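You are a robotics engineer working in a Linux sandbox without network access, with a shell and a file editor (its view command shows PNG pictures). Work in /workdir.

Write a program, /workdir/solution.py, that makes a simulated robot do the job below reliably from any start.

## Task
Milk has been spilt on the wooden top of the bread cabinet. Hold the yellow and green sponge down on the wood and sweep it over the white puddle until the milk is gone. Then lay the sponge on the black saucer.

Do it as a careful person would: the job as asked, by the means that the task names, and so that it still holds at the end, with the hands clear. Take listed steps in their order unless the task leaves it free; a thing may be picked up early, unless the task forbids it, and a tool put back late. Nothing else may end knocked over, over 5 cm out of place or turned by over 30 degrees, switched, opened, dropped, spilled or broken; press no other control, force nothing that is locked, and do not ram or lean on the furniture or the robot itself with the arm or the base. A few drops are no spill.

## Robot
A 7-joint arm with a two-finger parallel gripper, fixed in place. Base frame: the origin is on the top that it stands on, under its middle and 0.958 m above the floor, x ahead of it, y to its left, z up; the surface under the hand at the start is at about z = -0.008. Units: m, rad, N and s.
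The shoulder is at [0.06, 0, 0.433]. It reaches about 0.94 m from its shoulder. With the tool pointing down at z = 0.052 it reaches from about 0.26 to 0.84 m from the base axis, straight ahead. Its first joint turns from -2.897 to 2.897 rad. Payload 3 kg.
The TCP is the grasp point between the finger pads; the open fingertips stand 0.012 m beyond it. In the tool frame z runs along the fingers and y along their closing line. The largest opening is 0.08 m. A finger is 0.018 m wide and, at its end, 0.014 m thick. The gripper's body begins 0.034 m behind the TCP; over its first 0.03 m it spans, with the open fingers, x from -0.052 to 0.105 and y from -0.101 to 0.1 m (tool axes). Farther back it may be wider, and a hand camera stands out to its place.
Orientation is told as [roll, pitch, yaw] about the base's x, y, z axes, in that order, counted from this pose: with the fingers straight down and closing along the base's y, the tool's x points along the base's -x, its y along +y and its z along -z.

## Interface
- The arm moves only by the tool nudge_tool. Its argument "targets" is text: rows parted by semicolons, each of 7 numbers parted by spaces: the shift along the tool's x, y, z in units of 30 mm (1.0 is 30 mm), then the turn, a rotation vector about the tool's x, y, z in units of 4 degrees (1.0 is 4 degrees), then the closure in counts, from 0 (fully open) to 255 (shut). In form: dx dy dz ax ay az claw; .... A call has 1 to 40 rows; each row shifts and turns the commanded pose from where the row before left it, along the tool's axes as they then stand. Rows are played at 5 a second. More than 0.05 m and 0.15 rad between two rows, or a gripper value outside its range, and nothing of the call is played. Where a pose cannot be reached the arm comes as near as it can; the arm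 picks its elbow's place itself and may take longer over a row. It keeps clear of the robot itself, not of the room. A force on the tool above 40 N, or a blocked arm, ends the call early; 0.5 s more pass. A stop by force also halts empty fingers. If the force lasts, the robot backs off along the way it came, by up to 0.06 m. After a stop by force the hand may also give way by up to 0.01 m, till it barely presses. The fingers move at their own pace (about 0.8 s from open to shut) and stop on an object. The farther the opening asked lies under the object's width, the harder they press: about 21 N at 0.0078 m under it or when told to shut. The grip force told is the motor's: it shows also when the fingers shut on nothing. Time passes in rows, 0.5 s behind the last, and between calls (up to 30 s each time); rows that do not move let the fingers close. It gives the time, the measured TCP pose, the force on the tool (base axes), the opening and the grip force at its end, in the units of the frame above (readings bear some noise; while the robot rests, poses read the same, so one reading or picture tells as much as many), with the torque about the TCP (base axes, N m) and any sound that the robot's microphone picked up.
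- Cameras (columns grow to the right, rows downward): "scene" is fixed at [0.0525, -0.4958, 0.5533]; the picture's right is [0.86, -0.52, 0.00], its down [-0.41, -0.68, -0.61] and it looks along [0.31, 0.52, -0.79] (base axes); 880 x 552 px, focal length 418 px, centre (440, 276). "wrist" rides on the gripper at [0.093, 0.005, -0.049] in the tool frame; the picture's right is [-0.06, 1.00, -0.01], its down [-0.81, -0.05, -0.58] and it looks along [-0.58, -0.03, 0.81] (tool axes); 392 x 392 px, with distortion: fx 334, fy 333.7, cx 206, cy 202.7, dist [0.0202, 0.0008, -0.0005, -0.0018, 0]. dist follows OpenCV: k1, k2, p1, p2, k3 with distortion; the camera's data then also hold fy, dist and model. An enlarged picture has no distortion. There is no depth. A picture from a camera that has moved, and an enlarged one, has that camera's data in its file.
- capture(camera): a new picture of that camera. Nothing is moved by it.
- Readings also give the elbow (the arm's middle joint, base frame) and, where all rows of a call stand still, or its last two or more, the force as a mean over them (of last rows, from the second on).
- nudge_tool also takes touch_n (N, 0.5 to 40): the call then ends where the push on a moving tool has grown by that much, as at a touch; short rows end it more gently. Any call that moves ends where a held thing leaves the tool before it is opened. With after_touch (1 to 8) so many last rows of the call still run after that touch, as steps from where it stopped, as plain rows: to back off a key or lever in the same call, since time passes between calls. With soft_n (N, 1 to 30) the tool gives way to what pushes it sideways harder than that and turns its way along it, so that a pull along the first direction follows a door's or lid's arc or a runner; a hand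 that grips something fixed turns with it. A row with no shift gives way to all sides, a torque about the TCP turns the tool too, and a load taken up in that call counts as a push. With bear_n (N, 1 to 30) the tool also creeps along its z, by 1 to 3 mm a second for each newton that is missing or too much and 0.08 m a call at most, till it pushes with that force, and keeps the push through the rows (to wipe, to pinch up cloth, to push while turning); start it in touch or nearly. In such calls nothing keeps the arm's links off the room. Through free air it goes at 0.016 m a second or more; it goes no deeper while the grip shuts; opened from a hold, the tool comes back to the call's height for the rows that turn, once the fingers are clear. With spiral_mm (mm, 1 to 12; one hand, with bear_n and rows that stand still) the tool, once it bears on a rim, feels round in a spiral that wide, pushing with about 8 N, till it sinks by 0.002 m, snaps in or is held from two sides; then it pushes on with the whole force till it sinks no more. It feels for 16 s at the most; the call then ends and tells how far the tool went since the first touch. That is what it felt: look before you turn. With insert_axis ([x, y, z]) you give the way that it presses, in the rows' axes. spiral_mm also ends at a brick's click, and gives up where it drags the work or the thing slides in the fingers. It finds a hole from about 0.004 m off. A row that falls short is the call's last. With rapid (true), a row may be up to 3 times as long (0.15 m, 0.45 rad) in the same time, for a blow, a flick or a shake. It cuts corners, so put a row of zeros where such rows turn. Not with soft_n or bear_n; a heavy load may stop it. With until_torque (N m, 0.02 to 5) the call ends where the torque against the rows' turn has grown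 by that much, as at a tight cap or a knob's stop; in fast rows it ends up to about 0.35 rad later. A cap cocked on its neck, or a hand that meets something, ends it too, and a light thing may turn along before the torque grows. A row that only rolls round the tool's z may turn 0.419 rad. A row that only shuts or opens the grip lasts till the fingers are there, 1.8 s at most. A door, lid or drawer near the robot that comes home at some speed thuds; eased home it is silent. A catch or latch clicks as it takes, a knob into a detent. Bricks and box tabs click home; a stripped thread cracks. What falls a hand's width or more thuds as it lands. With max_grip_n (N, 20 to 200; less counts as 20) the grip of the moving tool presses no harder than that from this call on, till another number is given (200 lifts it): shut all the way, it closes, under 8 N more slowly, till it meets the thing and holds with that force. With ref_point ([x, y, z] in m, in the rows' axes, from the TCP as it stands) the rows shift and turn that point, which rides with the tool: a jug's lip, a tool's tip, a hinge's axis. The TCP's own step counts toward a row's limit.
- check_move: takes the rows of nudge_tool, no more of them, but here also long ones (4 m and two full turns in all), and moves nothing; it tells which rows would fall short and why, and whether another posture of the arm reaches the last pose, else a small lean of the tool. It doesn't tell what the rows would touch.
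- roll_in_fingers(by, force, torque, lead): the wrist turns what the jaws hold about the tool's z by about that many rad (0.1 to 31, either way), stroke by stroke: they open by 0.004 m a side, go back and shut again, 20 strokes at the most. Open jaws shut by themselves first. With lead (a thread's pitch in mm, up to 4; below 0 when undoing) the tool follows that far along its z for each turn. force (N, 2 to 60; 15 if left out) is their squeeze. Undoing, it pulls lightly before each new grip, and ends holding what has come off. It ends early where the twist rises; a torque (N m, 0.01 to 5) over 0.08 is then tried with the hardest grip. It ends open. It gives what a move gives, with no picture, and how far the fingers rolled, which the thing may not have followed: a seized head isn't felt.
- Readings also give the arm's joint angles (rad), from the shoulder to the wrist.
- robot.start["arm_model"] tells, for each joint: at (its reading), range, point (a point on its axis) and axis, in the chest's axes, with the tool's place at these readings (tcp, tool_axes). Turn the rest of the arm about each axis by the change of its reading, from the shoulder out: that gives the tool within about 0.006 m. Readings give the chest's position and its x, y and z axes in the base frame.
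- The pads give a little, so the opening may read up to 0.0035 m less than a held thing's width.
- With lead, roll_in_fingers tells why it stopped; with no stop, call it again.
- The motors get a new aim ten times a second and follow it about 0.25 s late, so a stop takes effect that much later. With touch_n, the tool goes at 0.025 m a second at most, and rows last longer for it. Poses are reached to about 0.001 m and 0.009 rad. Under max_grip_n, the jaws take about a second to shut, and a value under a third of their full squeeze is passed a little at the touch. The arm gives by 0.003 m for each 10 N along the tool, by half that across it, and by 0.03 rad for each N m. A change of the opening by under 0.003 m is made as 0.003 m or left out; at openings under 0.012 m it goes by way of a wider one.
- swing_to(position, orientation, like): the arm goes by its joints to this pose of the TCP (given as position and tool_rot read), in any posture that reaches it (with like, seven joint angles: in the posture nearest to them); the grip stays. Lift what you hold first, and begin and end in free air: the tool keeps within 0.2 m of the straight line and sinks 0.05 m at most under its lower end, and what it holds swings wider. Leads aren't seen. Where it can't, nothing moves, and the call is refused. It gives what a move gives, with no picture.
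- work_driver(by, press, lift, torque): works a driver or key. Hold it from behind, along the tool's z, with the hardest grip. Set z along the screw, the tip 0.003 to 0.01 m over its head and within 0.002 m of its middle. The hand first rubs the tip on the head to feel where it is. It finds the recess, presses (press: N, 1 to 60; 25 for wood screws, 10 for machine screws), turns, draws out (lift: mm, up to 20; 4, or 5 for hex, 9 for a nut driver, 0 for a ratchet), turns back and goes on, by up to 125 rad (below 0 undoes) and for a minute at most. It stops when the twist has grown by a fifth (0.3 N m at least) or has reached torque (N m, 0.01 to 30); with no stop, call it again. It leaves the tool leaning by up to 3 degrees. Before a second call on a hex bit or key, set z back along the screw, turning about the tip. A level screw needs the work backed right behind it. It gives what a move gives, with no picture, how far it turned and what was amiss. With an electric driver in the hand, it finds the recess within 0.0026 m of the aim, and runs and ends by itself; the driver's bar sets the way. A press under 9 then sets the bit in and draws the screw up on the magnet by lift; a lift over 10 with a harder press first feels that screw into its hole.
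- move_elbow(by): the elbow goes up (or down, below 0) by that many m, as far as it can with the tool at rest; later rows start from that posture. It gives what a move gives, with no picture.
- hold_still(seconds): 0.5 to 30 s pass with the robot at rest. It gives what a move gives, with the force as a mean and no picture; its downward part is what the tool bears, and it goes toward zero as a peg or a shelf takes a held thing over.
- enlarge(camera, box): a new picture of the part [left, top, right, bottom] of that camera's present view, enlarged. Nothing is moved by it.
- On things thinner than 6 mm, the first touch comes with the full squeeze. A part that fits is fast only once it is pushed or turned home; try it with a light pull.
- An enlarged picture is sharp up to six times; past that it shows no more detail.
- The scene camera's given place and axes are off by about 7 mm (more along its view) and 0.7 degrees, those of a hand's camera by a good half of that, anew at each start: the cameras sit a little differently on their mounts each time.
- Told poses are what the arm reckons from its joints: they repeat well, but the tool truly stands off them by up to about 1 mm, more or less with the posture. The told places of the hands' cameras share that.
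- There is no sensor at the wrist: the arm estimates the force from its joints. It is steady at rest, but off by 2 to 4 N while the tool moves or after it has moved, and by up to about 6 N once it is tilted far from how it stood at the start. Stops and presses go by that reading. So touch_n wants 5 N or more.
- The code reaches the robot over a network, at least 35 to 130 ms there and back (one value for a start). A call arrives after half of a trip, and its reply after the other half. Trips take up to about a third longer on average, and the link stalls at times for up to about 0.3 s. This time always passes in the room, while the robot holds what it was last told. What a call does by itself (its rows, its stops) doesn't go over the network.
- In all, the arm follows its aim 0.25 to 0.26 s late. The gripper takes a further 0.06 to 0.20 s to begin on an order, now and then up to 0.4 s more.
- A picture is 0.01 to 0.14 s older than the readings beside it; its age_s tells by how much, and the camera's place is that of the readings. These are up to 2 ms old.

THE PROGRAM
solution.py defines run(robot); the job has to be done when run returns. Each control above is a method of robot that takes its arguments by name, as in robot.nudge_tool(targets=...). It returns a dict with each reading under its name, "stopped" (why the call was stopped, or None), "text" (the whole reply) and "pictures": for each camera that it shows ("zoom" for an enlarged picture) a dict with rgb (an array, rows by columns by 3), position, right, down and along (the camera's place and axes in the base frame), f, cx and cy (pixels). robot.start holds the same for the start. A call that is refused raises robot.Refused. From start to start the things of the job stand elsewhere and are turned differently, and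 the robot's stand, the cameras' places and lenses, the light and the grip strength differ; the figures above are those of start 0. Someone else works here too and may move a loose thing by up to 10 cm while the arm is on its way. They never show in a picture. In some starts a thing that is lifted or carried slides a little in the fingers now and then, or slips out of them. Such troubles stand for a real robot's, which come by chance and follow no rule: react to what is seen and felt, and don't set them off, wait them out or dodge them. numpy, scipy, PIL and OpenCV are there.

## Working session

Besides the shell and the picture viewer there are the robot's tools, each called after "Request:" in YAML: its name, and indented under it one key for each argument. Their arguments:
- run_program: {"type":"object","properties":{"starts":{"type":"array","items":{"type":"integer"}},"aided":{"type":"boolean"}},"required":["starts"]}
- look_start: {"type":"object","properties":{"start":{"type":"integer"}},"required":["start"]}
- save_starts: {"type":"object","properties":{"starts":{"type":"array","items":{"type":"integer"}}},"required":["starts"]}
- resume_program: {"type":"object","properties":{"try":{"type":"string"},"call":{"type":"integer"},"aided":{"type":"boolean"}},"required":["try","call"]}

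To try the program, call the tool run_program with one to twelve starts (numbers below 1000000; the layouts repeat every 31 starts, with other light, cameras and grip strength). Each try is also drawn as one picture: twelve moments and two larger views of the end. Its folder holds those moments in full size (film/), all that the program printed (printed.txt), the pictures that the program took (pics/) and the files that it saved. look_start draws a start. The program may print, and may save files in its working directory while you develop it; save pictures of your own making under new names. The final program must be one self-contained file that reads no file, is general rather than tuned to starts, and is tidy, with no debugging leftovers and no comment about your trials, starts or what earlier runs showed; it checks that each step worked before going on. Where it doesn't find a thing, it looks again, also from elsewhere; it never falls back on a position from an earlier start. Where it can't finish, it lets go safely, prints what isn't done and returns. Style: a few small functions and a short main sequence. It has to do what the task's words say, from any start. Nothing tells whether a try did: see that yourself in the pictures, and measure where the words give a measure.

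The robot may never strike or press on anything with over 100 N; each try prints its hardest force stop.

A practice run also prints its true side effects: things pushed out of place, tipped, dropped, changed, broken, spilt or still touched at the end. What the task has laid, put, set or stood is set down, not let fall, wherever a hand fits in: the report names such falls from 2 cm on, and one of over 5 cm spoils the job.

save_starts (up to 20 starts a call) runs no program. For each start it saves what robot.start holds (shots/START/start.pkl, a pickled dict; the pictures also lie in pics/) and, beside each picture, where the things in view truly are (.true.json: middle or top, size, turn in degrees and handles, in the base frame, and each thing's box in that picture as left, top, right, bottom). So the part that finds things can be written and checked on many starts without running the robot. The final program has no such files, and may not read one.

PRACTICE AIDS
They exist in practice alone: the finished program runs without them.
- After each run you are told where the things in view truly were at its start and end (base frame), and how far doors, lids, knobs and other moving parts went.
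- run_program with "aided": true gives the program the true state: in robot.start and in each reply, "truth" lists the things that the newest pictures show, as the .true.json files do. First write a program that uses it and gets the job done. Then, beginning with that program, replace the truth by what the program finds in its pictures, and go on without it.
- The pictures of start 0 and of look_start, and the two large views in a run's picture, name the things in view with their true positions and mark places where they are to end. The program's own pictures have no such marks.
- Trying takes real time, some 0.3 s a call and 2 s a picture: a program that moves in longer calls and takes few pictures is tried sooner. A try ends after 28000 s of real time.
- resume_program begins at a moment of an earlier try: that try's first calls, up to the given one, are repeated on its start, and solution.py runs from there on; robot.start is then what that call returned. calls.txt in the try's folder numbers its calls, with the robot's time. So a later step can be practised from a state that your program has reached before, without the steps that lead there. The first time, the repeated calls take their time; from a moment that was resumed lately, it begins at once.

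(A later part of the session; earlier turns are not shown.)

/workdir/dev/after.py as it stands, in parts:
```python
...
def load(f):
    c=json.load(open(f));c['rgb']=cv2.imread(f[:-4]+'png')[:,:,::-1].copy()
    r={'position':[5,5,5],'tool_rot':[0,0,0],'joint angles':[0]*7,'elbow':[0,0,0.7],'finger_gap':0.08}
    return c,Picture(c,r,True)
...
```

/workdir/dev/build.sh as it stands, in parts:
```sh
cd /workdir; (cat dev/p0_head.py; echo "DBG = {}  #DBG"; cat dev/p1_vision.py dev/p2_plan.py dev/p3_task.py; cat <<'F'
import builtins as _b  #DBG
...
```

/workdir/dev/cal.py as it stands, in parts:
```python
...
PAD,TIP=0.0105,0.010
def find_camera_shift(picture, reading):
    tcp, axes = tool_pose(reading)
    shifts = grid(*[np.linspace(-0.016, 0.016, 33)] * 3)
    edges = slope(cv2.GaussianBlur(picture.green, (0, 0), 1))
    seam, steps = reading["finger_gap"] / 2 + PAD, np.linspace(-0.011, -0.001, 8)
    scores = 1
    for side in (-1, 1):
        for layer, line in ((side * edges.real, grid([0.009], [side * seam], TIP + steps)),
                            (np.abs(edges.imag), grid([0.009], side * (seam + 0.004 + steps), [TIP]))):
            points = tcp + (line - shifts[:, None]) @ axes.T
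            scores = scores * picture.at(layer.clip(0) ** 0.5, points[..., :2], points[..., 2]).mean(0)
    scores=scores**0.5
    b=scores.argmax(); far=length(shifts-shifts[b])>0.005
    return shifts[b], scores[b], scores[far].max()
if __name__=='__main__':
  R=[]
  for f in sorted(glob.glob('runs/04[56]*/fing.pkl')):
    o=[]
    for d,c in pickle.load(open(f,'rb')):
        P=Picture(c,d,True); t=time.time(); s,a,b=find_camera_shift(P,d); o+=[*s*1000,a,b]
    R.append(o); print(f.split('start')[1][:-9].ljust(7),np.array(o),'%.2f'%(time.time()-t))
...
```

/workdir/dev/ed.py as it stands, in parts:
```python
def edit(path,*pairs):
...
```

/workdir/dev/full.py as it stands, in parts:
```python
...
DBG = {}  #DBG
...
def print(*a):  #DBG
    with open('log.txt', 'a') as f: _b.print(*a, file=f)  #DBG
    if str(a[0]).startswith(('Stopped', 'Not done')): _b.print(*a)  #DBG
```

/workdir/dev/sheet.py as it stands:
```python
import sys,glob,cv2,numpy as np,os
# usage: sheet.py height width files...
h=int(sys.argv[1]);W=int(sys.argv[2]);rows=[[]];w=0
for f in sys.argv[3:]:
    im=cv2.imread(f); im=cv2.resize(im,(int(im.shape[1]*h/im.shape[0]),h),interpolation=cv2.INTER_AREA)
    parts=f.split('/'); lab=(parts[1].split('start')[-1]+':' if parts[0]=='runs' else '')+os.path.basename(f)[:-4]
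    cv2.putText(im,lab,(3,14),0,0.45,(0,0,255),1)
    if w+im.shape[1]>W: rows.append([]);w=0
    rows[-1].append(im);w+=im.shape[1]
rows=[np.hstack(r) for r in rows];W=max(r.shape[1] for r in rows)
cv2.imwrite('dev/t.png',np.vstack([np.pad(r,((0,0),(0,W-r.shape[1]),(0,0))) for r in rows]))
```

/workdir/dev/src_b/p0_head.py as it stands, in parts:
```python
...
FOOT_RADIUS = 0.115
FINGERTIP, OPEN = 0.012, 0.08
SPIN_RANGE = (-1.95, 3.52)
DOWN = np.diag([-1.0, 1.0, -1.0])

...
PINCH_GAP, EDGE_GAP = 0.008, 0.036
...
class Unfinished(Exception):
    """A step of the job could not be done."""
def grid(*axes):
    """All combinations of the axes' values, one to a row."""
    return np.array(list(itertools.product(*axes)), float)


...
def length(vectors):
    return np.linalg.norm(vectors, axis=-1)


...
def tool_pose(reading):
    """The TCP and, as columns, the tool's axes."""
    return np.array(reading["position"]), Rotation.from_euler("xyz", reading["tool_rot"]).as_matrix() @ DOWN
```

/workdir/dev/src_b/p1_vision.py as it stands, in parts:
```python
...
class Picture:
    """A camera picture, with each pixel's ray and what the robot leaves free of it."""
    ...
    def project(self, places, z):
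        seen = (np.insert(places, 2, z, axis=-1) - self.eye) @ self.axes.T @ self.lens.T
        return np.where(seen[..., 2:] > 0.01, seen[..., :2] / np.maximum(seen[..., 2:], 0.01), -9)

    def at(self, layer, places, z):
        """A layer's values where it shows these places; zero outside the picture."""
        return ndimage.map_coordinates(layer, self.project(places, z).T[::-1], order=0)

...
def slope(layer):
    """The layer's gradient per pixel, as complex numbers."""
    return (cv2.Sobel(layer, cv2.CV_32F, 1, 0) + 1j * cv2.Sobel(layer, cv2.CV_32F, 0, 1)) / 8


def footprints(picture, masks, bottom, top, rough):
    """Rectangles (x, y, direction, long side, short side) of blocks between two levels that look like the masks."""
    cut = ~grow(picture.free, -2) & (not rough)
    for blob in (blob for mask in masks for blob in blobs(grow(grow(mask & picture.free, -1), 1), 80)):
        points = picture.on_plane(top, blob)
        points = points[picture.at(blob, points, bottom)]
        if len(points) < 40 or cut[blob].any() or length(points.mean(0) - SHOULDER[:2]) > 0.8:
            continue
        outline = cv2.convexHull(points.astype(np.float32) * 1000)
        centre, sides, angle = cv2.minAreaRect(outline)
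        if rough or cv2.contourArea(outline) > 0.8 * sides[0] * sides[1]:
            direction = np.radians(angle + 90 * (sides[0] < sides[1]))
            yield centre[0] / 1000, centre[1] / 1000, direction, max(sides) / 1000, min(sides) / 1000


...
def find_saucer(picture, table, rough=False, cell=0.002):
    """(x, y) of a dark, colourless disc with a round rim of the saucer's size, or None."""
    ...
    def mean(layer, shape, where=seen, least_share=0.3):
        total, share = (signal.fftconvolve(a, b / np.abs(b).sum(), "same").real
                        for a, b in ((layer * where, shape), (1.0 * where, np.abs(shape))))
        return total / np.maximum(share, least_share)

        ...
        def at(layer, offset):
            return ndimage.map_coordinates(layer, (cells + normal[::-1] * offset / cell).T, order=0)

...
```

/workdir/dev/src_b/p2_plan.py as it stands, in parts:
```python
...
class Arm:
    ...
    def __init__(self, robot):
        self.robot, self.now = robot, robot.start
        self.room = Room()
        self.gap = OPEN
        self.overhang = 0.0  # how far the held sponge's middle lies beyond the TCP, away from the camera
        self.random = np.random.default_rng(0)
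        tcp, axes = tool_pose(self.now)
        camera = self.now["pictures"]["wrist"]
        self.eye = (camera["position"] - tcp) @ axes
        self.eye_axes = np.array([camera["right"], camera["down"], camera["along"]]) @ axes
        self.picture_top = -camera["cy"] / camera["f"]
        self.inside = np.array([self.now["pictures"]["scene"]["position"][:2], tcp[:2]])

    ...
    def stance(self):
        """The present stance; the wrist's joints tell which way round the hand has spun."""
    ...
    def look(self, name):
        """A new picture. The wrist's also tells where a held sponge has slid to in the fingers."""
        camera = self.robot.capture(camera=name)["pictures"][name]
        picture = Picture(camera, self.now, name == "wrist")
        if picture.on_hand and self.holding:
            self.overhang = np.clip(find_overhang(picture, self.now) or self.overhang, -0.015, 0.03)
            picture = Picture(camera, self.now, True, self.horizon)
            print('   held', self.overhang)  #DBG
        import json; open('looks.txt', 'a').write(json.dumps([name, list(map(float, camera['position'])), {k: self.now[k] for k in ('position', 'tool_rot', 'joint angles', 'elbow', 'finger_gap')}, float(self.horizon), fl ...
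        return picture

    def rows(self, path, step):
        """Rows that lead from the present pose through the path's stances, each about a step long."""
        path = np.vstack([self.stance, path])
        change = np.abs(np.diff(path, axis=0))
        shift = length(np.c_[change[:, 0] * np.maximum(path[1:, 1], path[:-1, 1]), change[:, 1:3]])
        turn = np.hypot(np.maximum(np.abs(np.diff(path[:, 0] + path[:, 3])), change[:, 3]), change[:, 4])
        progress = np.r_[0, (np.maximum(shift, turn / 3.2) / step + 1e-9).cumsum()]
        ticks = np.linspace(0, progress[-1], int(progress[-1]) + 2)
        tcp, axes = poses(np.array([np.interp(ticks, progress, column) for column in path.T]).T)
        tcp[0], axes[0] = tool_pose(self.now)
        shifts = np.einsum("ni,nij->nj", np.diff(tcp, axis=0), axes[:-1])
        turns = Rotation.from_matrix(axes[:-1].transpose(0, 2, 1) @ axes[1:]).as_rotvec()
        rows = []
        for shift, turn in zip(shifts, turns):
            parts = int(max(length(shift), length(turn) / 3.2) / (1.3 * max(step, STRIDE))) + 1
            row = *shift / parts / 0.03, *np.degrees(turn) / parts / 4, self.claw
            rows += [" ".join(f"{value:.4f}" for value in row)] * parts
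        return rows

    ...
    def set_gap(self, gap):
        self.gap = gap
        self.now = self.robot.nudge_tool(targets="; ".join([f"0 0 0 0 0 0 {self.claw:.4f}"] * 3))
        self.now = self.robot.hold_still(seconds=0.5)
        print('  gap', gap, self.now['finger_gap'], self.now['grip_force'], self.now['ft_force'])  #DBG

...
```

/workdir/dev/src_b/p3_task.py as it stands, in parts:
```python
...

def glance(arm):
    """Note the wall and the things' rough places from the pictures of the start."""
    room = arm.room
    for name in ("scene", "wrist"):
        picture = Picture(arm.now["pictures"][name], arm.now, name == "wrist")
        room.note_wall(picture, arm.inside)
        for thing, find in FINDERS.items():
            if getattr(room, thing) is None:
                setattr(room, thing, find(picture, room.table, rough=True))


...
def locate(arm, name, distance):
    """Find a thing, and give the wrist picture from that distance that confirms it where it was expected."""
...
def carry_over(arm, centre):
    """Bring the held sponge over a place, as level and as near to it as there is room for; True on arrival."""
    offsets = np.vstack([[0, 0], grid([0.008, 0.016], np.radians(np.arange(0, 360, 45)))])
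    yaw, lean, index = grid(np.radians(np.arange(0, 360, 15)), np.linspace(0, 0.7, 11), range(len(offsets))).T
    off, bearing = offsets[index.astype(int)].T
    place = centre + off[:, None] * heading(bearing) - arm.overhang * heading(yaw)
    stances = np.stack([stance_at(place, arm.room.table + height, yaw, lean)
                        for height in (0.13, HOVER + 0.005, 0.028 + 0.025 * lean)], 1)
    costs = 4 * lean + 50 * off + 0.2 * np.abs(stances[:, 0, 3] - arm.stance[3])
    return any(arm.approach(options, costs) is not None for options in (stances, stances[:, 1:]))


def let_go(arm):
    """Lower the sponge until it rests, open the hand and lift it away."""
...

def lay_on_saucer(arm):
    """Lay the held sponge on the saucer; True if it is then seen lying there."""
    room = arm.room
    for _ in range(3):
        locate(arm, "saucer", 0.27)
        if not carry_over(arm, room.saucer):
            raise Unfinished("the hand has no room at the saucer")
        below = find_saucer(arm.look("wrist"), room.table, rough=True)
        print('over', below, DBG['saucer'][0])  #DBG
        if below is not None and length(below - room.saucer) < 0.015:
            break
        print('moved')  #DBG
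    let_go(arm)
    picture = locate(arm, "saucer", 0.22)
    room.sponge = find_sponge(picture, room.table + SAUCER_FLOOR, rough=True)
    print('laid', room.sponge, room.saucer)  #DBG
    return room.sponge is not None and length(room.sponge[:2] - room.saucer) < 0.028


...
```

```bash
cd /workdir; grep -n "doubtful" runs/042_start462055/log.txt | tail -1; awk '/doubtful/{f=1} f' runs/042_start462055/log.txt | cut -c1-230; grep -n "overhang\|held" runs/042_start462055/log.txt | head; ls runs/042_start462055/pics/*.png | tail -14; ls runs/042_start462055/film
```

```text
54:doubtful 0
doubtful 0
   route [-1.385  0.462  0.199  0.094 -0.002] [-0.213  0.277  0.234 -0.048  0.241] firm 0.126 0.022 0.022 loose 1.000 True
  t88 19 {} [-0.213  0.276  0.235 -0.045  0.238] F [0.9, 0.8, 1.1] g 0.0356 8.1 q [-0.7 -0.3  0.6  2.9  0.3  0.7 -0.1]  []
   held 0.0055740827513305335
   wall [0.995 0.099] 0.4686448863191861 3
locate saucer [ 0.264 -0.036] -> [ 0.266 -0.03 ] [ 0.917  0.266 -0.03   0.918  1.     1.   ]
   route [-0.213  0.276  0.235 -0.045  0.238] [-0.141  0.203  0.123 -0.12   0.49 ] firm 0.020 0.018 0.018 loose 1.000 True
   straighten t91 [-0.213 -0.292  0.     2.952  0.     0.72   0.045] [-0.209, -0.291, -0.009, 2.951, 0.003, 0.719, 0.04] None
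  t92 6 {} [-0.141  0.202  0.123 -0.123  0.494] F [-0.1, -0.7, 2.3] g 0.0356 8.0 q [-0.2  0.2  0.   3.  -0.   0.5  0.1]  []
   held 0.0056542330874819954
over None 0.012553511787650693
moved
   route [-0.141  0.202  0.123 -0.123  0.494] [-0.126  0.279  0.237 -0.227  0.24 ] firm 0.019 0.014 0.024 loose 1.000 True
  t95 6 {} [-0.126  0.279  0.237 -0.22   0.237] F [-1.7, 0.8, 1.3] g 0.0356 8.6 q [-0.2 -0.3  0.   2.9  0.   0.7  0.2]  []
   held 0.006052979577511074
   wall [0.995 0.099] 0.4686448863191861 3
locate saucer [ 0.266 -0.03 ] -> [ 0.266 -0.03 ] [ 0.908  0.266 -0.03   0.922  0.992  1.   ]
   route [-0.126  0.279  0.237 -0.22   0.237] [-0.134  0.203  0.123 -0.39   0.49 ] firm 0.023 0.014 0.018 loose 1.000 True
  t97 6 {} [-0.136  0.202  0.122 -0.395  0.487] F [0.0, 0.4, 1.6] g 0.0356 8.1 q [-0.2  0.2  0.   3.  -0.   0.5  0.4]  []
   held 0.0059725075578963005
over None 0.02372143868587482
moved
   route [-0.136  0.202  0.122 -0.395  0.487] [-0.21   0.277  0.198 -0.47   0.231] firm 0.017 0.015 0.019 loose 1.000 True
  t100 5 {} [-0.211  0.278  0.199 -0.467  0.238] F [0.5, 0.0, 0.7] g 0.0356 8.3 q [-0.2 -0.1  0.   2.9  0.   0.6  0.5]  []
   held 0.0058362152849095045
   wall [0.995 0.099] 0.4686448863191861 3
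locate saucer [ 0.266 -0.03 ] -> [ 0.266 -0.03 ] [ 0.907  0.266 -0.03   0.909  0.999  1.   ]
   route [-0.211  0.278  0.199 -0.467  0.238] [-0.127  0.204  0.123 -0.658  0.49 ] firm 0.022 0.017 0.019 loose 1.000 True
  t102 5 {} [-0.125  0.204  0.123 -0.664  0.489] F [-0.3, 0.7, 3.5] g 0.0356 7.9 q [-0.2  0.2  0.   3.  -0.   0.5  0.7]  []
   held 0.0056608202540448585
over None 0.03380188569616788
moved
  t105 13 {'touch_n': 9} [-0.126  0.204  0.058 -0.662  0.487] F [-1.1, 0.2, 1.3] g 0.0356 8.2 q [-0.2  0.5  0.   2.9 -0.   0.3  0.7]  []
  t110 25 {'touch_n': 5} [-0.119  0.204  0.025 -0.668  0.485] F [-1.8, 0.1, 3.9] g 0.0359 8.3 q [-0.1  0.6  0.   2.8 -0.   0.2  0.7] stopped in row 20: the force on the tool changed by as much as was asked; the commanded pose now 
  gap 0.067 0.0662 0.0 [-0.1, 0.2, 14.7]
  t113 1 {} [-0.12   0.204  0.032 -0.664  0.489] F [-0.9, -0.3, 1.9] g 0.0669 0.0 q [-0.1  0.6 -0.   2.8 -0.   0.2  0.7]  []
  gap 0.08 0.0799 0.1 [-0.9, -0.3, 2.1]
  t116 3 {} [-0.121  0.203  0.069 -0.666  0.481] F [0.0, -2.1, 0.4] g 0.0799 0.0 q [-0.1  0.4  0.   2.9 -0.   0.3  0.7]  []
   route [-0.121  0.203  0.069 -0.666  0.481] [ 0.068  0.233  0.139 -0.673  0.431] firm 0.041 0.026 0.026 loose 1.000 True
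  t118 3 {} [ 0.069  0.234  0.139 -0.678  0.435] F [0.2, -0.5, 1.8] g 0.0799 0.0 q [-0.1  0.1  0.1  2.9 -0.   0.5  0.7]  []
   wall [0.995 0.099] 0.4686448863191861 3
locate saucer [ 0.266 -0.03 ] -> [ 0.28  -0.018] [ 0.88   0.28  -0.018  0.887  0.996  0.982]
laid [ 0.264 -0.027  2.435  0.06 ] [ 0.28  -0.018]
   route [ 0.069  0.234  0.139 -0.678  0.435] [ 0.069  0.234  0.193 -0.678  0.435] firm 0.024 0.021 0.021 loose 1.000 True
  t119 2 {} [ 0.067  0.234  0.192 -0.668  0.433] F [0.4, 0.7, 0.6] g 0.0799 0.1 q [-0.  -0.1  0.1  2.9  0.   0.7  0.7]  []
Done: the milk is gone, the sponge is on the saucer.
31:   held 0.006210135128227434
32:overhang 0.006210135128227434 -0.11583739016592948
52:   held 0.005816200699512414
57:   held 0.0055740827513305335
63:   held 0.0056542330874819954
68:   held 0.006052979577511074
73:   held 0.0059725075578963005
78:   held 0.0058362152849095045
83:   held 0.0056608202540448585
runs/042_start462055/pics/003_wrist.png
runs/042_start462055/pics/007_wrist.png
runs/042_start462055/pics/011_wrist.png
runs/042_start462055/pics/015_wrist.png
runs/042_start462055/pics/022_wrist.png
runs/042_start462055/pics/031_wrist.png
runs/042_start462055/pics/057_wrist.png
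runs/042_start462055/pics/061_wrist.png
runs/042_start462055/pics/065_wrist.png
runs/042_start462055/pics/069_wrist.png
runs/042_start462055/pics/072_wrist.png
runs/042_start462055/pics/075_wrist.png
runs/042_start462055/pics/079_wrist.png
runs/042_start462055/pics/092_wrist.png
00_0s.png
01_14s.png
02_19s.png
03_34s.png
04_46s.png
05_52s.png
06_67s.png
07_75s.png
08_88s.png
09_100s.png
10_110s.png
11_119s.png
```

```bash
cd /workdir; P=runs/042_start462055; python3 dev/sheet.py 392 1600 $P/pics/061_wrist.png $P/pics/065_wrist.png $P/pics/079_wrist.png $P/pics/092_wrist.png $P/film/10_110s.png $P/film/11_119s.png
```

```text
(no output)
```

View /workdir/dev/t.png

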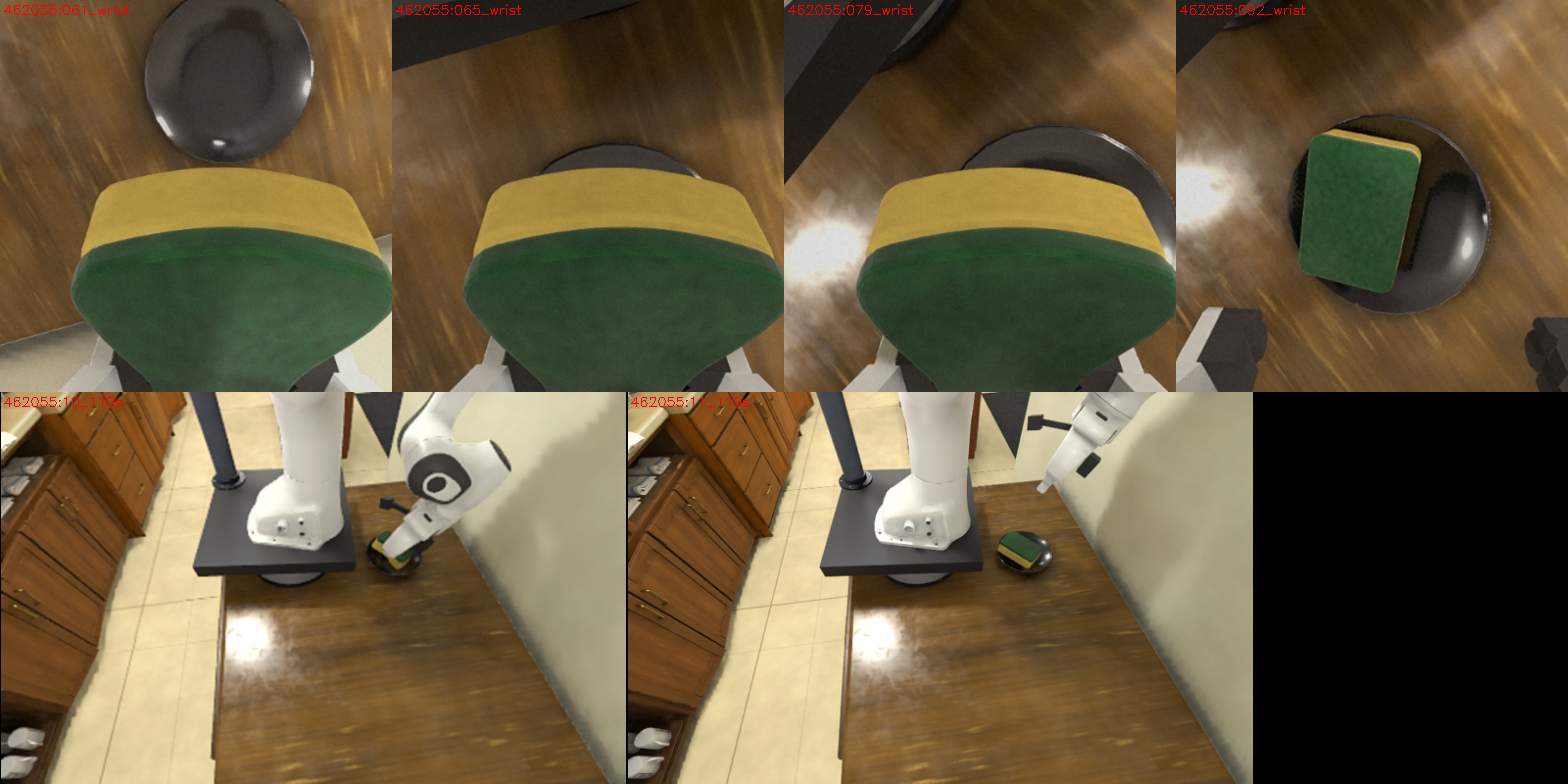

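```bash
cd /workdir; python3 - <<'E'
import sys; sys.path.insert(0,'dev')
from ed import edit
edit('dev/p0_head.py',
('''FINGERTIP, OPEN = 0.012, 0.08
''','''FINGERTIP, OPEN = 0.012, 0.08
PAD_FRONT, PAD_THICKNESS, PAD_END = 0.009, 0.0092, 0.0095
'''))
edit('dev/p1_vision.py',
('''def footprints(''','''def find_camera_shift(picture, reading):
    """How far the wrist camera sits off its told place, in tool axes; zero if the fingers don't show clearly.

    It is the shift that best explains the edges at the fingers' ends and between their dark pads and pale backs.
    """
    tcp, axes = tool_pose(reading)
    shifts = grid(*[np.linspace(-0.018, 0.018, 37)] * 3)
    edges = slope(cv2.GaussianBlur(picture.green, (0, 0), 1))
    seam, steps = reading["finger_gap"] / 2 + PAD_THICKNESS, np.linspace(-0.011, -0.001, 8)
    fit = np.ones(len(shifts))
    for side in (-1, 1):
        for layer, line in ((side * edges.real, grid([PAD_FRONT], [side * seam], PAD_END + steps)),
                            (np.abs(edges.imag), grid([PAD_FRONT], side * (seam + 0.005 + steps), [PAD_END]))):
            points = tcp + (line - shifts[:, None]) @ axes.T
            fit *= picture.at(np.sqrt(layer.clip(0)), points[..., :2], points[..., 2]).mean(0)
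    DBG['shift'] = shifts[fit.argmax()] * 1000, fit.max() ** 0.5, fit[length(shifts - shifts[fit.argmax()]) > 0.005].max() ** 0.5  #DBG
    return shifts[fit.argmax()] * (fit.max() > 0.005)


def footprints('''))
edit('dev/p2_plan.py',
('''        self.eye = (camera["position"] - tcp) @ axes
''','''        self.eye, self.eye_shift = (camera["position"] - tcp) @ axes, np.zeros(3)
'''),
('''        picture = Picture(camera, self.now, name == "wrist")
        if picture.on_hand and self.holding:''','''        if name == "wrist":
            camera = {**camera, "position": camera["position"] + tool_pose(self.now)[1] @ self.eye_shift}
        picture = Picture(camera, self.now, name == "wrist")
        if picture.on_hand and self.holding:'''),
('''    def rows(self, path, step):''','''    def calibrate_camera(self):
        """Correct the wrist camera's place by a look at the half-shut fingers."""
        self.set_gap(EDGE_GAP)
        self.eye_shift = find_camera_shift(self.look("wrist"), self.now)
        self.eye += self.eye_shift
        print('shift', *DBG['shift'])  #DBG
        self.set_gap(OPEN)

    def rows(self, path, step):'''))
edit('dev/p3_task.py',
('''    glance(arm)
    room.note_clutter''','''    glance(arm)
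    arm.calibrate_camera()
    room.note_clutter'''),
('''    costs = 4 * lean + 50 * off + 0.2 * np.abs(stances[:, 0, 3] - arm.stance[3])
''','''    spin = stances[:, 0, 3]
    costs = lean * (4 + 5 * np.abs(np.sin(spin))) + 50 * off + 0.2 * np.abs(spin - arm.stance[3])
'''),
('''def lay_on_saucer(arm):
    """Lay the held sponge on the saucer; True if it is then seen lying there."""
    room = arm.room
    for _ in range(3):
        locate(arm, "saucer", 0.27)
        if not carry_over(arm, room.saucer):
            raise Unfinished("the hand has no room at the saucer")
        below = find_saucer(arm.look("wrist"), room.table, rough=True)
        print('over', below, DBG['saucer'][0])  #DBG
        if below is not None and length(below - room.saucer) < 0.015:
            break
        print('moved')  #DBG
    let_go(arm)
''','''def hover_over_saucer(arm):
    """Bring the held sponge over the saucer, until a second look finds the saucer still in that place."""
    room, before = arm.room, None
    for _ in range(4):
        locate(arm, "saucer", 0.27)
        if not carry_over(arm, room.saucer):
            raise Unfinished("the hand has no room at the saucer")
        below = find_saucer(arm.look("wrist"), room.table, rough=True)
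        print('over', below, DBG['saucer'][0])  #DBG
        if any(seen is not None and length(seen - room.saucer) < 0.015 for seen in (below, before)):
            return
        print('moved')  #DBG
        before = room.saucer


def lay_on_saucer(arm):
    """Lay the held sponge on the saucer; True if it is then seen lying there."""
    room = arm.room
    hover_over_saucer(arm)
    let_go(arm)
'''))
E
sh dev/build.sh; cat > dev/cal3.py <<'E'
import pickle,cv2,numpy as np,sys,os,glob,time
np.set_printoptions(precision=3,suppress=True,linewidth=200)
exec(open('dev/p0_head.py').read()); DBG={}
exec(open('dev/p1_vision.py').read())
ims=[]
for f in sorted(glob.glob('runs/04[56]*/fing.pkl')):
    d,c=pickle.load(open(f,'rb'))[0]
    P=Picture(c,d,True); t=time.time(); s=find_camera_shift(P,d); tcp,axes=tool_pose(d)
    print(f.split('start')[1][:-9].ljust(7),*DBG['shift'],'%.2f'%(time.time()-t))
    im=np.clip(np.exp(np.dstack([P.blue,P.green,P.red]))-8,0,255).astype(np.uint8)
    for y in (-1,1):
        p=tcp+axes@([PAD_FRONT,y*(d['finger_gap']/2+PAD_THICKNESS),PAD_END]-s);u=P.project(p[None,:2],p[2])[0]
        cv2.circle(im,tuple(int(round(v)) for v in u),2,(0,0,255),-1)
    ims.append(im[230:])
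cv2.imwrite('dev/t.png',np.vstack([np.hstack(ims[k:k+4]) for k in range(0,24,4)]))
E
python3 dev/cal3.py
```

```text
195983  [-1.  2. -1.] 0.16682118358235878 0.06699079273962384 0.22
462055  [ 1. -1.  2.] 0.17002095419145052 0.05112326794724395 0.22
462626  [-2.  0. -4.] 0.1535408313133825 0.07497936308416249 0.22
476117  [-6. -5.  4.] 0.16043986624792858 0.05851739750639216 0.21
518970  [ 1. -4.  0.] 0.1403311571224552 0.07320351605725321 0.21
571717  [-2.  2.  5.] 0.14253221205262703 0.060318130699445256 0.23
599781  [ 0. -1. -7.] 0.14716943052060896 0.043935194240102754 0.22
796656  [ 2. -4.  1.] 0.12396195309253855 0.06630255673170314 0.23
871678  [ 0. -2. -4.] 0.18888826188125052 0.09829841050016985 0.22
873503  [3. 2. 0.] 0.14853086419483988 0.04972585527584047 0.21
882522  [-4. -1.  5.] 0.11666811462664713 0.0662008246526821 0.24
941921  [-6. -6. 12.] 0.14795899121724881 0.10806761374132533 0.24
147156  [ 0.  2. -6.] 0.20656887717887973 0.07510517929297959 0.23
190652  [ 4.  0. -5.] 0.1116404322213059 0.04785431965025553 0.21
192225  [-5. -1.  2.] 0.13005689281825955 0.05053222337884837 0.25
311300  [ 3. -6. -1.] 0.13124839111182654 0.03852542340779508 0.24
456751  [-4.  0.  3.] 0.139577369915979 0.08536801592651838 0.24
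486371  [-4. -4.  3.] 0.19430231762242559 0.08278210488858005 0.23
523098  [ 4. -2. -2.] 0.1299532705710457 0.057533220984432754 0.23
626775  [ 7.  0. -1.] 0.14752707282450087 0.055133093630584475 0.23
642925  [-2. -3. -4.] 0.16193879453319895 0.05561703169383888 0.22
808622  [3. 1. 1.] 0.12810877039828683 0.04073185674161286 0.23
819705  [-2.  0.  2.] 0.10989098100880558 0.06476924412566376 0.22
98731   [-1. -2.  0.] 0.11232703723818321 0.07274443222912172 0.20
```

View /workdir/dev/t.png

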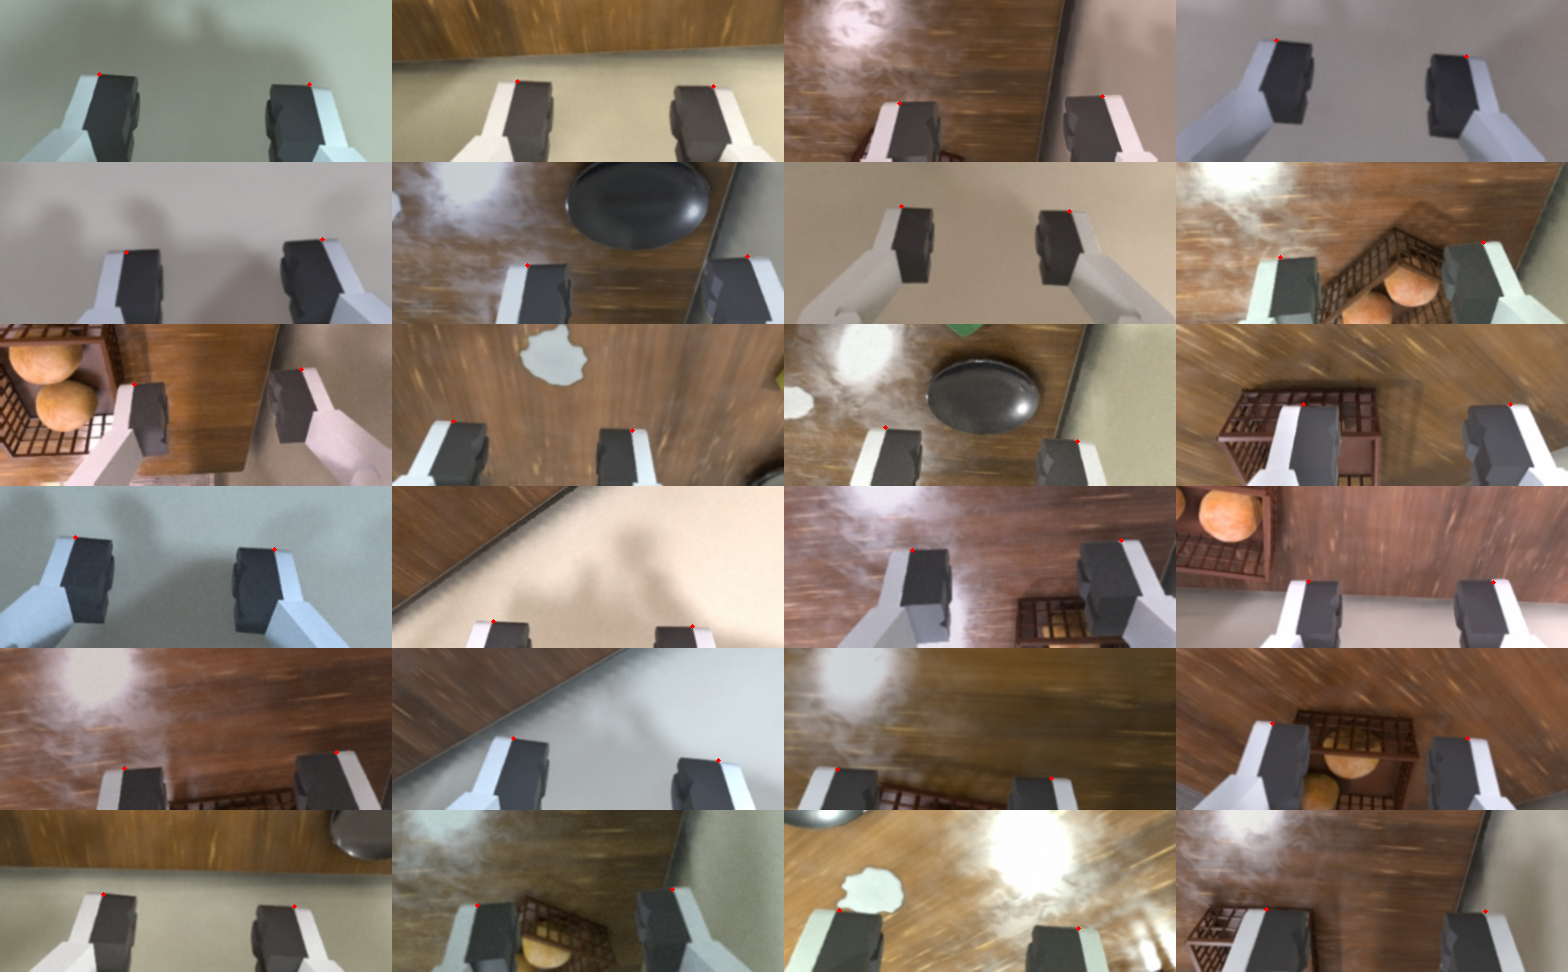

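```bash
cd /workdir; cat > dev/cal4.py <<'E'
import pickle,cv2,numpy as np,sys,os,glob,time
np.set_printoptions(precision=3,suppress=True,linewidth=200)
exec(open('dev/p0_head.py').read()); DBG={}
exec(open('dev/p1_vision.py').read())
R=[]
for f in sorted(glob.glob('shots/*/start.pkl')):
    d=pickle.load(open(f,'rb'));d['finger_gap']=0.036
    P=Picture(d['pictures']['wrist'],d,True); s=find_camera_shift(P,d); R.append((round(DBG['shift'][1],3),f.split('/')[1]))
print(sorted(R)[::-1][:15],len(R))
E
python3 dev/cal4.py; cat dev/sum.py
```

```text
[(np.float64(0.12), '70'), (np.float64(0.11), '39'), (np.float64(0.1), '35'), (np.float64(0.1), '26'), (np.float64(0.096), '406046'), (np.float64(0.093), '111'), (np.float64(0.087), '20'), (np.float64(0.085), '595296'), (np.float64(0.085), '18'), (np.float64(0.084), '66'), (np.float64(0.079), '79'), (np.float64(0.078), '7'), (np.float64(0.078), '41'), (np.float64(0.078), '14'), (np.float64(0.077), '101')] 156
import sys,glob,re
run=sys.argv[1] if len(sys.argv)>1 else sorted(glob.glob('runs/*'))[-1].split('/')[1][:3]
for d in sorted(glob.glob(f'runs/{run}_*'),key=lambda s:int(s.split('start')[1])):
    try: L=open(d+'/log.txt').read().split('\n')
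    except OSError: continue
    out=[]
    for l in L:
        w=l.split()
        if not w: continue
        n=re.findall(r'-?\d+\.?\d*',l)
        if w[0]=='locate': out.append(w[1][:2]+('!' if 'None' in l else '')+('(%.2f)'%float(n[-6]) if w[1]=='saucer' else ''))
        elif w[0]=='hover': out.append('h'+('!' if 'None' in l else ''))
        elif w[0]=='touch': out.append('T%.0f'%(1000*float(n[0])))
        elif w[0]=='overhang': out.append('o%.0f'%(1000*float(w[1])))
        elif w[0]=='wipe': out.append('W(l%s f%s c%s)'%(n[4],n[5],n[6]))
        elif w[0]=='doubtful': out.append('d'+n[0])
        elif w[0] in('drag','dropped','regrip','topple','moved','slid'): out.append(w[0].upper())
        elif w[0]=='measured': out.append('wall(%.3f>%.3f,%.3f)'%tuple(map(float,w[1:])))
        elif w[0]=='check': out.append('chk')
        elif w[0]=='no': out.append('NOAP')
        elif w[0]=='route' and 'False' in l: out.append('nr')
        elif 'out of reach' in l: out.append('OOR')
        elif 'left the tool' in l: out.append('LEFT')
        elif 'passed its' in l or 'block' in l: out.append('FORCE')
    print(d.split('start')[1],' '.join(out))
```

Request:
run_program:
  starts: [941921,486371,109,626775,462055,873503,871678,642925,700011,700019,700024,700036]

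```text
start 941921: the program ran to its end; ended at 190 s after 116 calls; force stops 0; side effects: none; picture: runs/047_start941921/film.png
truly, at the start (base frame, m): sponge middle [0.015, -0.216, 0.01]; saucer middle [0.223, 0.153, 0.005], turned -55.0 degrees; bread roll middle [0.594, -0.5, 0.021]; roll basket middle [0.654, -0.5, 0.029], turned 0.0 degrees
truly, at the end (base frame, m): sponge middle [0.22, 0.152, 0.021]; saucer middle [0.223, 0.153, 0.005], turned -55.0 degrees
truly, parts that move: utensil drawer slides from 0 (shut) to 340 (open) mm: 0 at the start, 0 to 0 on the way, 0 at the end

start 486371: the program ran to its end; ended at 176 s after 110 calls; force stops 0; side effects: none; picture: runs/047_start486371/film.png
truly, at the start (base frame, m): sponge middle [0.022, -0.195, 0.015]; saucer middle [0.44, 0.009, 0.01], turned 16.0 degrees
truly, at the end (base frame, m): sponge middle [0.442, 0.01, 0.026]; saucer middle [0.44, 0.009, 0.01], turned 16.0 degrees
truly, parts that move: utensil drawer slides from 0 (shut) to 340 (open) mm: 0 at the start, 0 to 0 on the way, 0 at the end; order pad drawer slides from 0 (shut) to 340 (open) mm: 0 at the start, 0 to 0 on the way, 0 at the end

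start 109: the program ran to its end; ended at 147 s after 89 calls; force stops 0; side effects: none; picture: runs/047_start109/film.png
truly, at the start (base frame, m): sponge middle [0.037, -0.191, 0.015]; saucer middle [0.304, -0.111, 0.009], turned 56.0 degrees
truly, at the end (base frame, m): sponge middle [0.301, -0.11, 0.026]; saucer middle [0.304, -0.111, 0.009], turned 56.0 degrees

start 626775: the program ran to its end; ended at 289 s after 199 calls; force stops 0; side effects: none; picture: runs/047_start626775/film.png
truly, at the start (base frame, m): sponge middle [0.015, -0.216, 0.01]; saucer middle [0.223, 0.153, 0.005], turned -55.0 degrees
truly, at the end (base frame, m): sponge middle [0.221, 0.154, 0.021]; saucer middle [0.223, 0.153, 0.005], turned -55.0 degrees

start 462055: the program ran to its end; ended at 122 s after 75 calls; force stops 0; side effects: none; picture: runs/047_start462055/film.png
truly, at the start (base frame, m): sponge middle [0.051, -0.249, 0.008]; saucer middle [0.265, -0.03, 0.003], turned -98.0 degrees
truly, at the end (base frame, m): sponge middle [0.26, -0.03, 0.02]; saucer middle [0.265, -0.03, 0.003], turned -98.0 degrees
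truly, parts that move: utensil drawer slides from 0 (shut) to 340 (open) mm: 35.5 at the start, 35.5 to 35.5 on the way, 35.5 at the end

start 873503: the program ran to its end; ended at 130 s after 82 calls; force stops 0; side effects: none; picture: runs/047_start873503/film.png
truly, at the start (base frame, m): sponge middle [0.037, -0.191, 0.015]; saucer middle [0.304, -0.111, 0.009], turned 56.0 degrees
truly, at the end (base frame, m): sponge middle [0.3, -0.111, 0.026]; saucer middle [0.304, -0.111, 0.009], turned 56.0 degrees

start 871678: the program ran to its end; ended at 116 s after 70 calls; force stops 0; side effects: none; picture: runs/047_start871678/film.png
truly, at the start (base frame, m): sponge middle [0.011, -0.2, 0.015]; saucer middle [0.455, 0.076, 0.009], turned -43.0 degrees; bread roll middle [0.748, -0.096, 0.026]; roll basket middle [0.808, -0.101, 0.033], turned -5.0 degrees
truly, at the end (base frame, m): sponge middle [0.451, 0.075, 0.026]; saucer middle [0.455, 0.076, 0.009], turned -43.0 degrees; bread roll middle [0.748, -0.096, 0.026]
truly, parts that move: utensil drawer slides from 0 (shut) to 340 (open) mm: 0 at the start, 0 to 0 on the way, 0 at the end

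start 642925: the program ran to its end; ended at 203 s after 132 calls; force stops 0; side effects: none; picture: runs/047_start642925/film.png
truly, at the start (base frame, m): sponge middle [0.037, -0.191, 0.015]; saucer middle [0.304, -0.111, 0.009], turned 56.0 degrees
truly, at the end (base frame, m): sponge middle [0.302, -0.109, 0.026]; saucer middle [0.304, -0.111, 0.009], turned 56.0 degrees

start 700011: the program ran to its end; ended at 118 s after 74 calls; force stops 0; side effects: none; picture: runs/047_start700011/film.png
truly, at the start (base frame, m): sponge middle [0.051, -0.249, 0.008]; saucer middle [0.265, -0.03, 0.003], turned -98.0 degrees
truly, at the end (base frame, m): sponge middle [0.26, -0.029, 0.02]; saucer middle [0.265, -0.03, 0.003], turned -98.0 degrees

start 700019: the program ran to its end; ended at 116 s after 68 calls; force stops 0; side effects: none; picture: runs/047_start700019/film.png
truly, at the start (base frame, m): sponge middle [0.28, 0.054, 0.007]; saucer middle [0.145, 0.316, 0.002], turned 131.0 degrees; bread roll middle [0.631, 0.194, 0.019]; roll basket middle [0.687, 0.174, 0.026], turned -20.0 degrees; bread roll middle [0.739, 0.155, 0.019]
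truly, at the end (base frame, m): sponge middle [0.149, 0.315, 0.019]; saucer middle [0.145, 0.316, 0.002], turned 131.0 degrees
truly, parts that move: utensil drawer slides from 0 (shut) to 340 (open) mm: 0 at the start, 0 to 0 on the way, 0 at the end; order pad drawer slides from 0 (shut) to 340 (open) mm: 0 at the start, 0 to 0 on the way, 0 at the end

start 700024: the program ran to its end; ended at 104 s after 67 calls; force stops 0; side effects: none; picture: runs/047_start700024/film.png
truly, at the start (base frame, m): sponge middle [0.389, -0.085, 0.01]; saucer middle [0.328, 0.222, 0.005], turned 9.0 degrees; bread roll middle [0.836, 0.189, 0.021]; roll basket middle [0.887, 0.156, 0.029], turned -33.0 degrees
truly, at the end (base frame, m): sponge middle [0.327, 0.223, 0.021]; saucer middle [0.328, 0.222, 0.005], turned 9.0 degrees
truly, parts that move: utensil drawer slides from 0 (shut) to 340 (open) mm: 35.5 at the start, 35.5 to 35.5 on the way, 35.5 at the end

start 700036: the program ran to its end; ended at 128 s after 85 calls; force stops 0; side effects: none; picture: runs/047_start700036/film.png
truly, at the start (base frame, m): sponge middle [0.008, 0.294, 0.013]; saucer middle [0.358, 0.262, 0.008], turned 171.0 degrees
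truly, at the end (base frame, m): sponge middle [0.356, 0.26, 0.024]; saucer middle [0.358, 0.262, 0.008], turned 171.0 degrees
truly, parts that move: utensil drawer slides from 0 (shut) to 340 (open) mm: 0 at the start, 0 to 0 on the way, 0 at the end; order pad drawer slides from 0 (shut) to 340 (open) mm: 0 at the start, 0 to 0 on the way, 0 at the end
```

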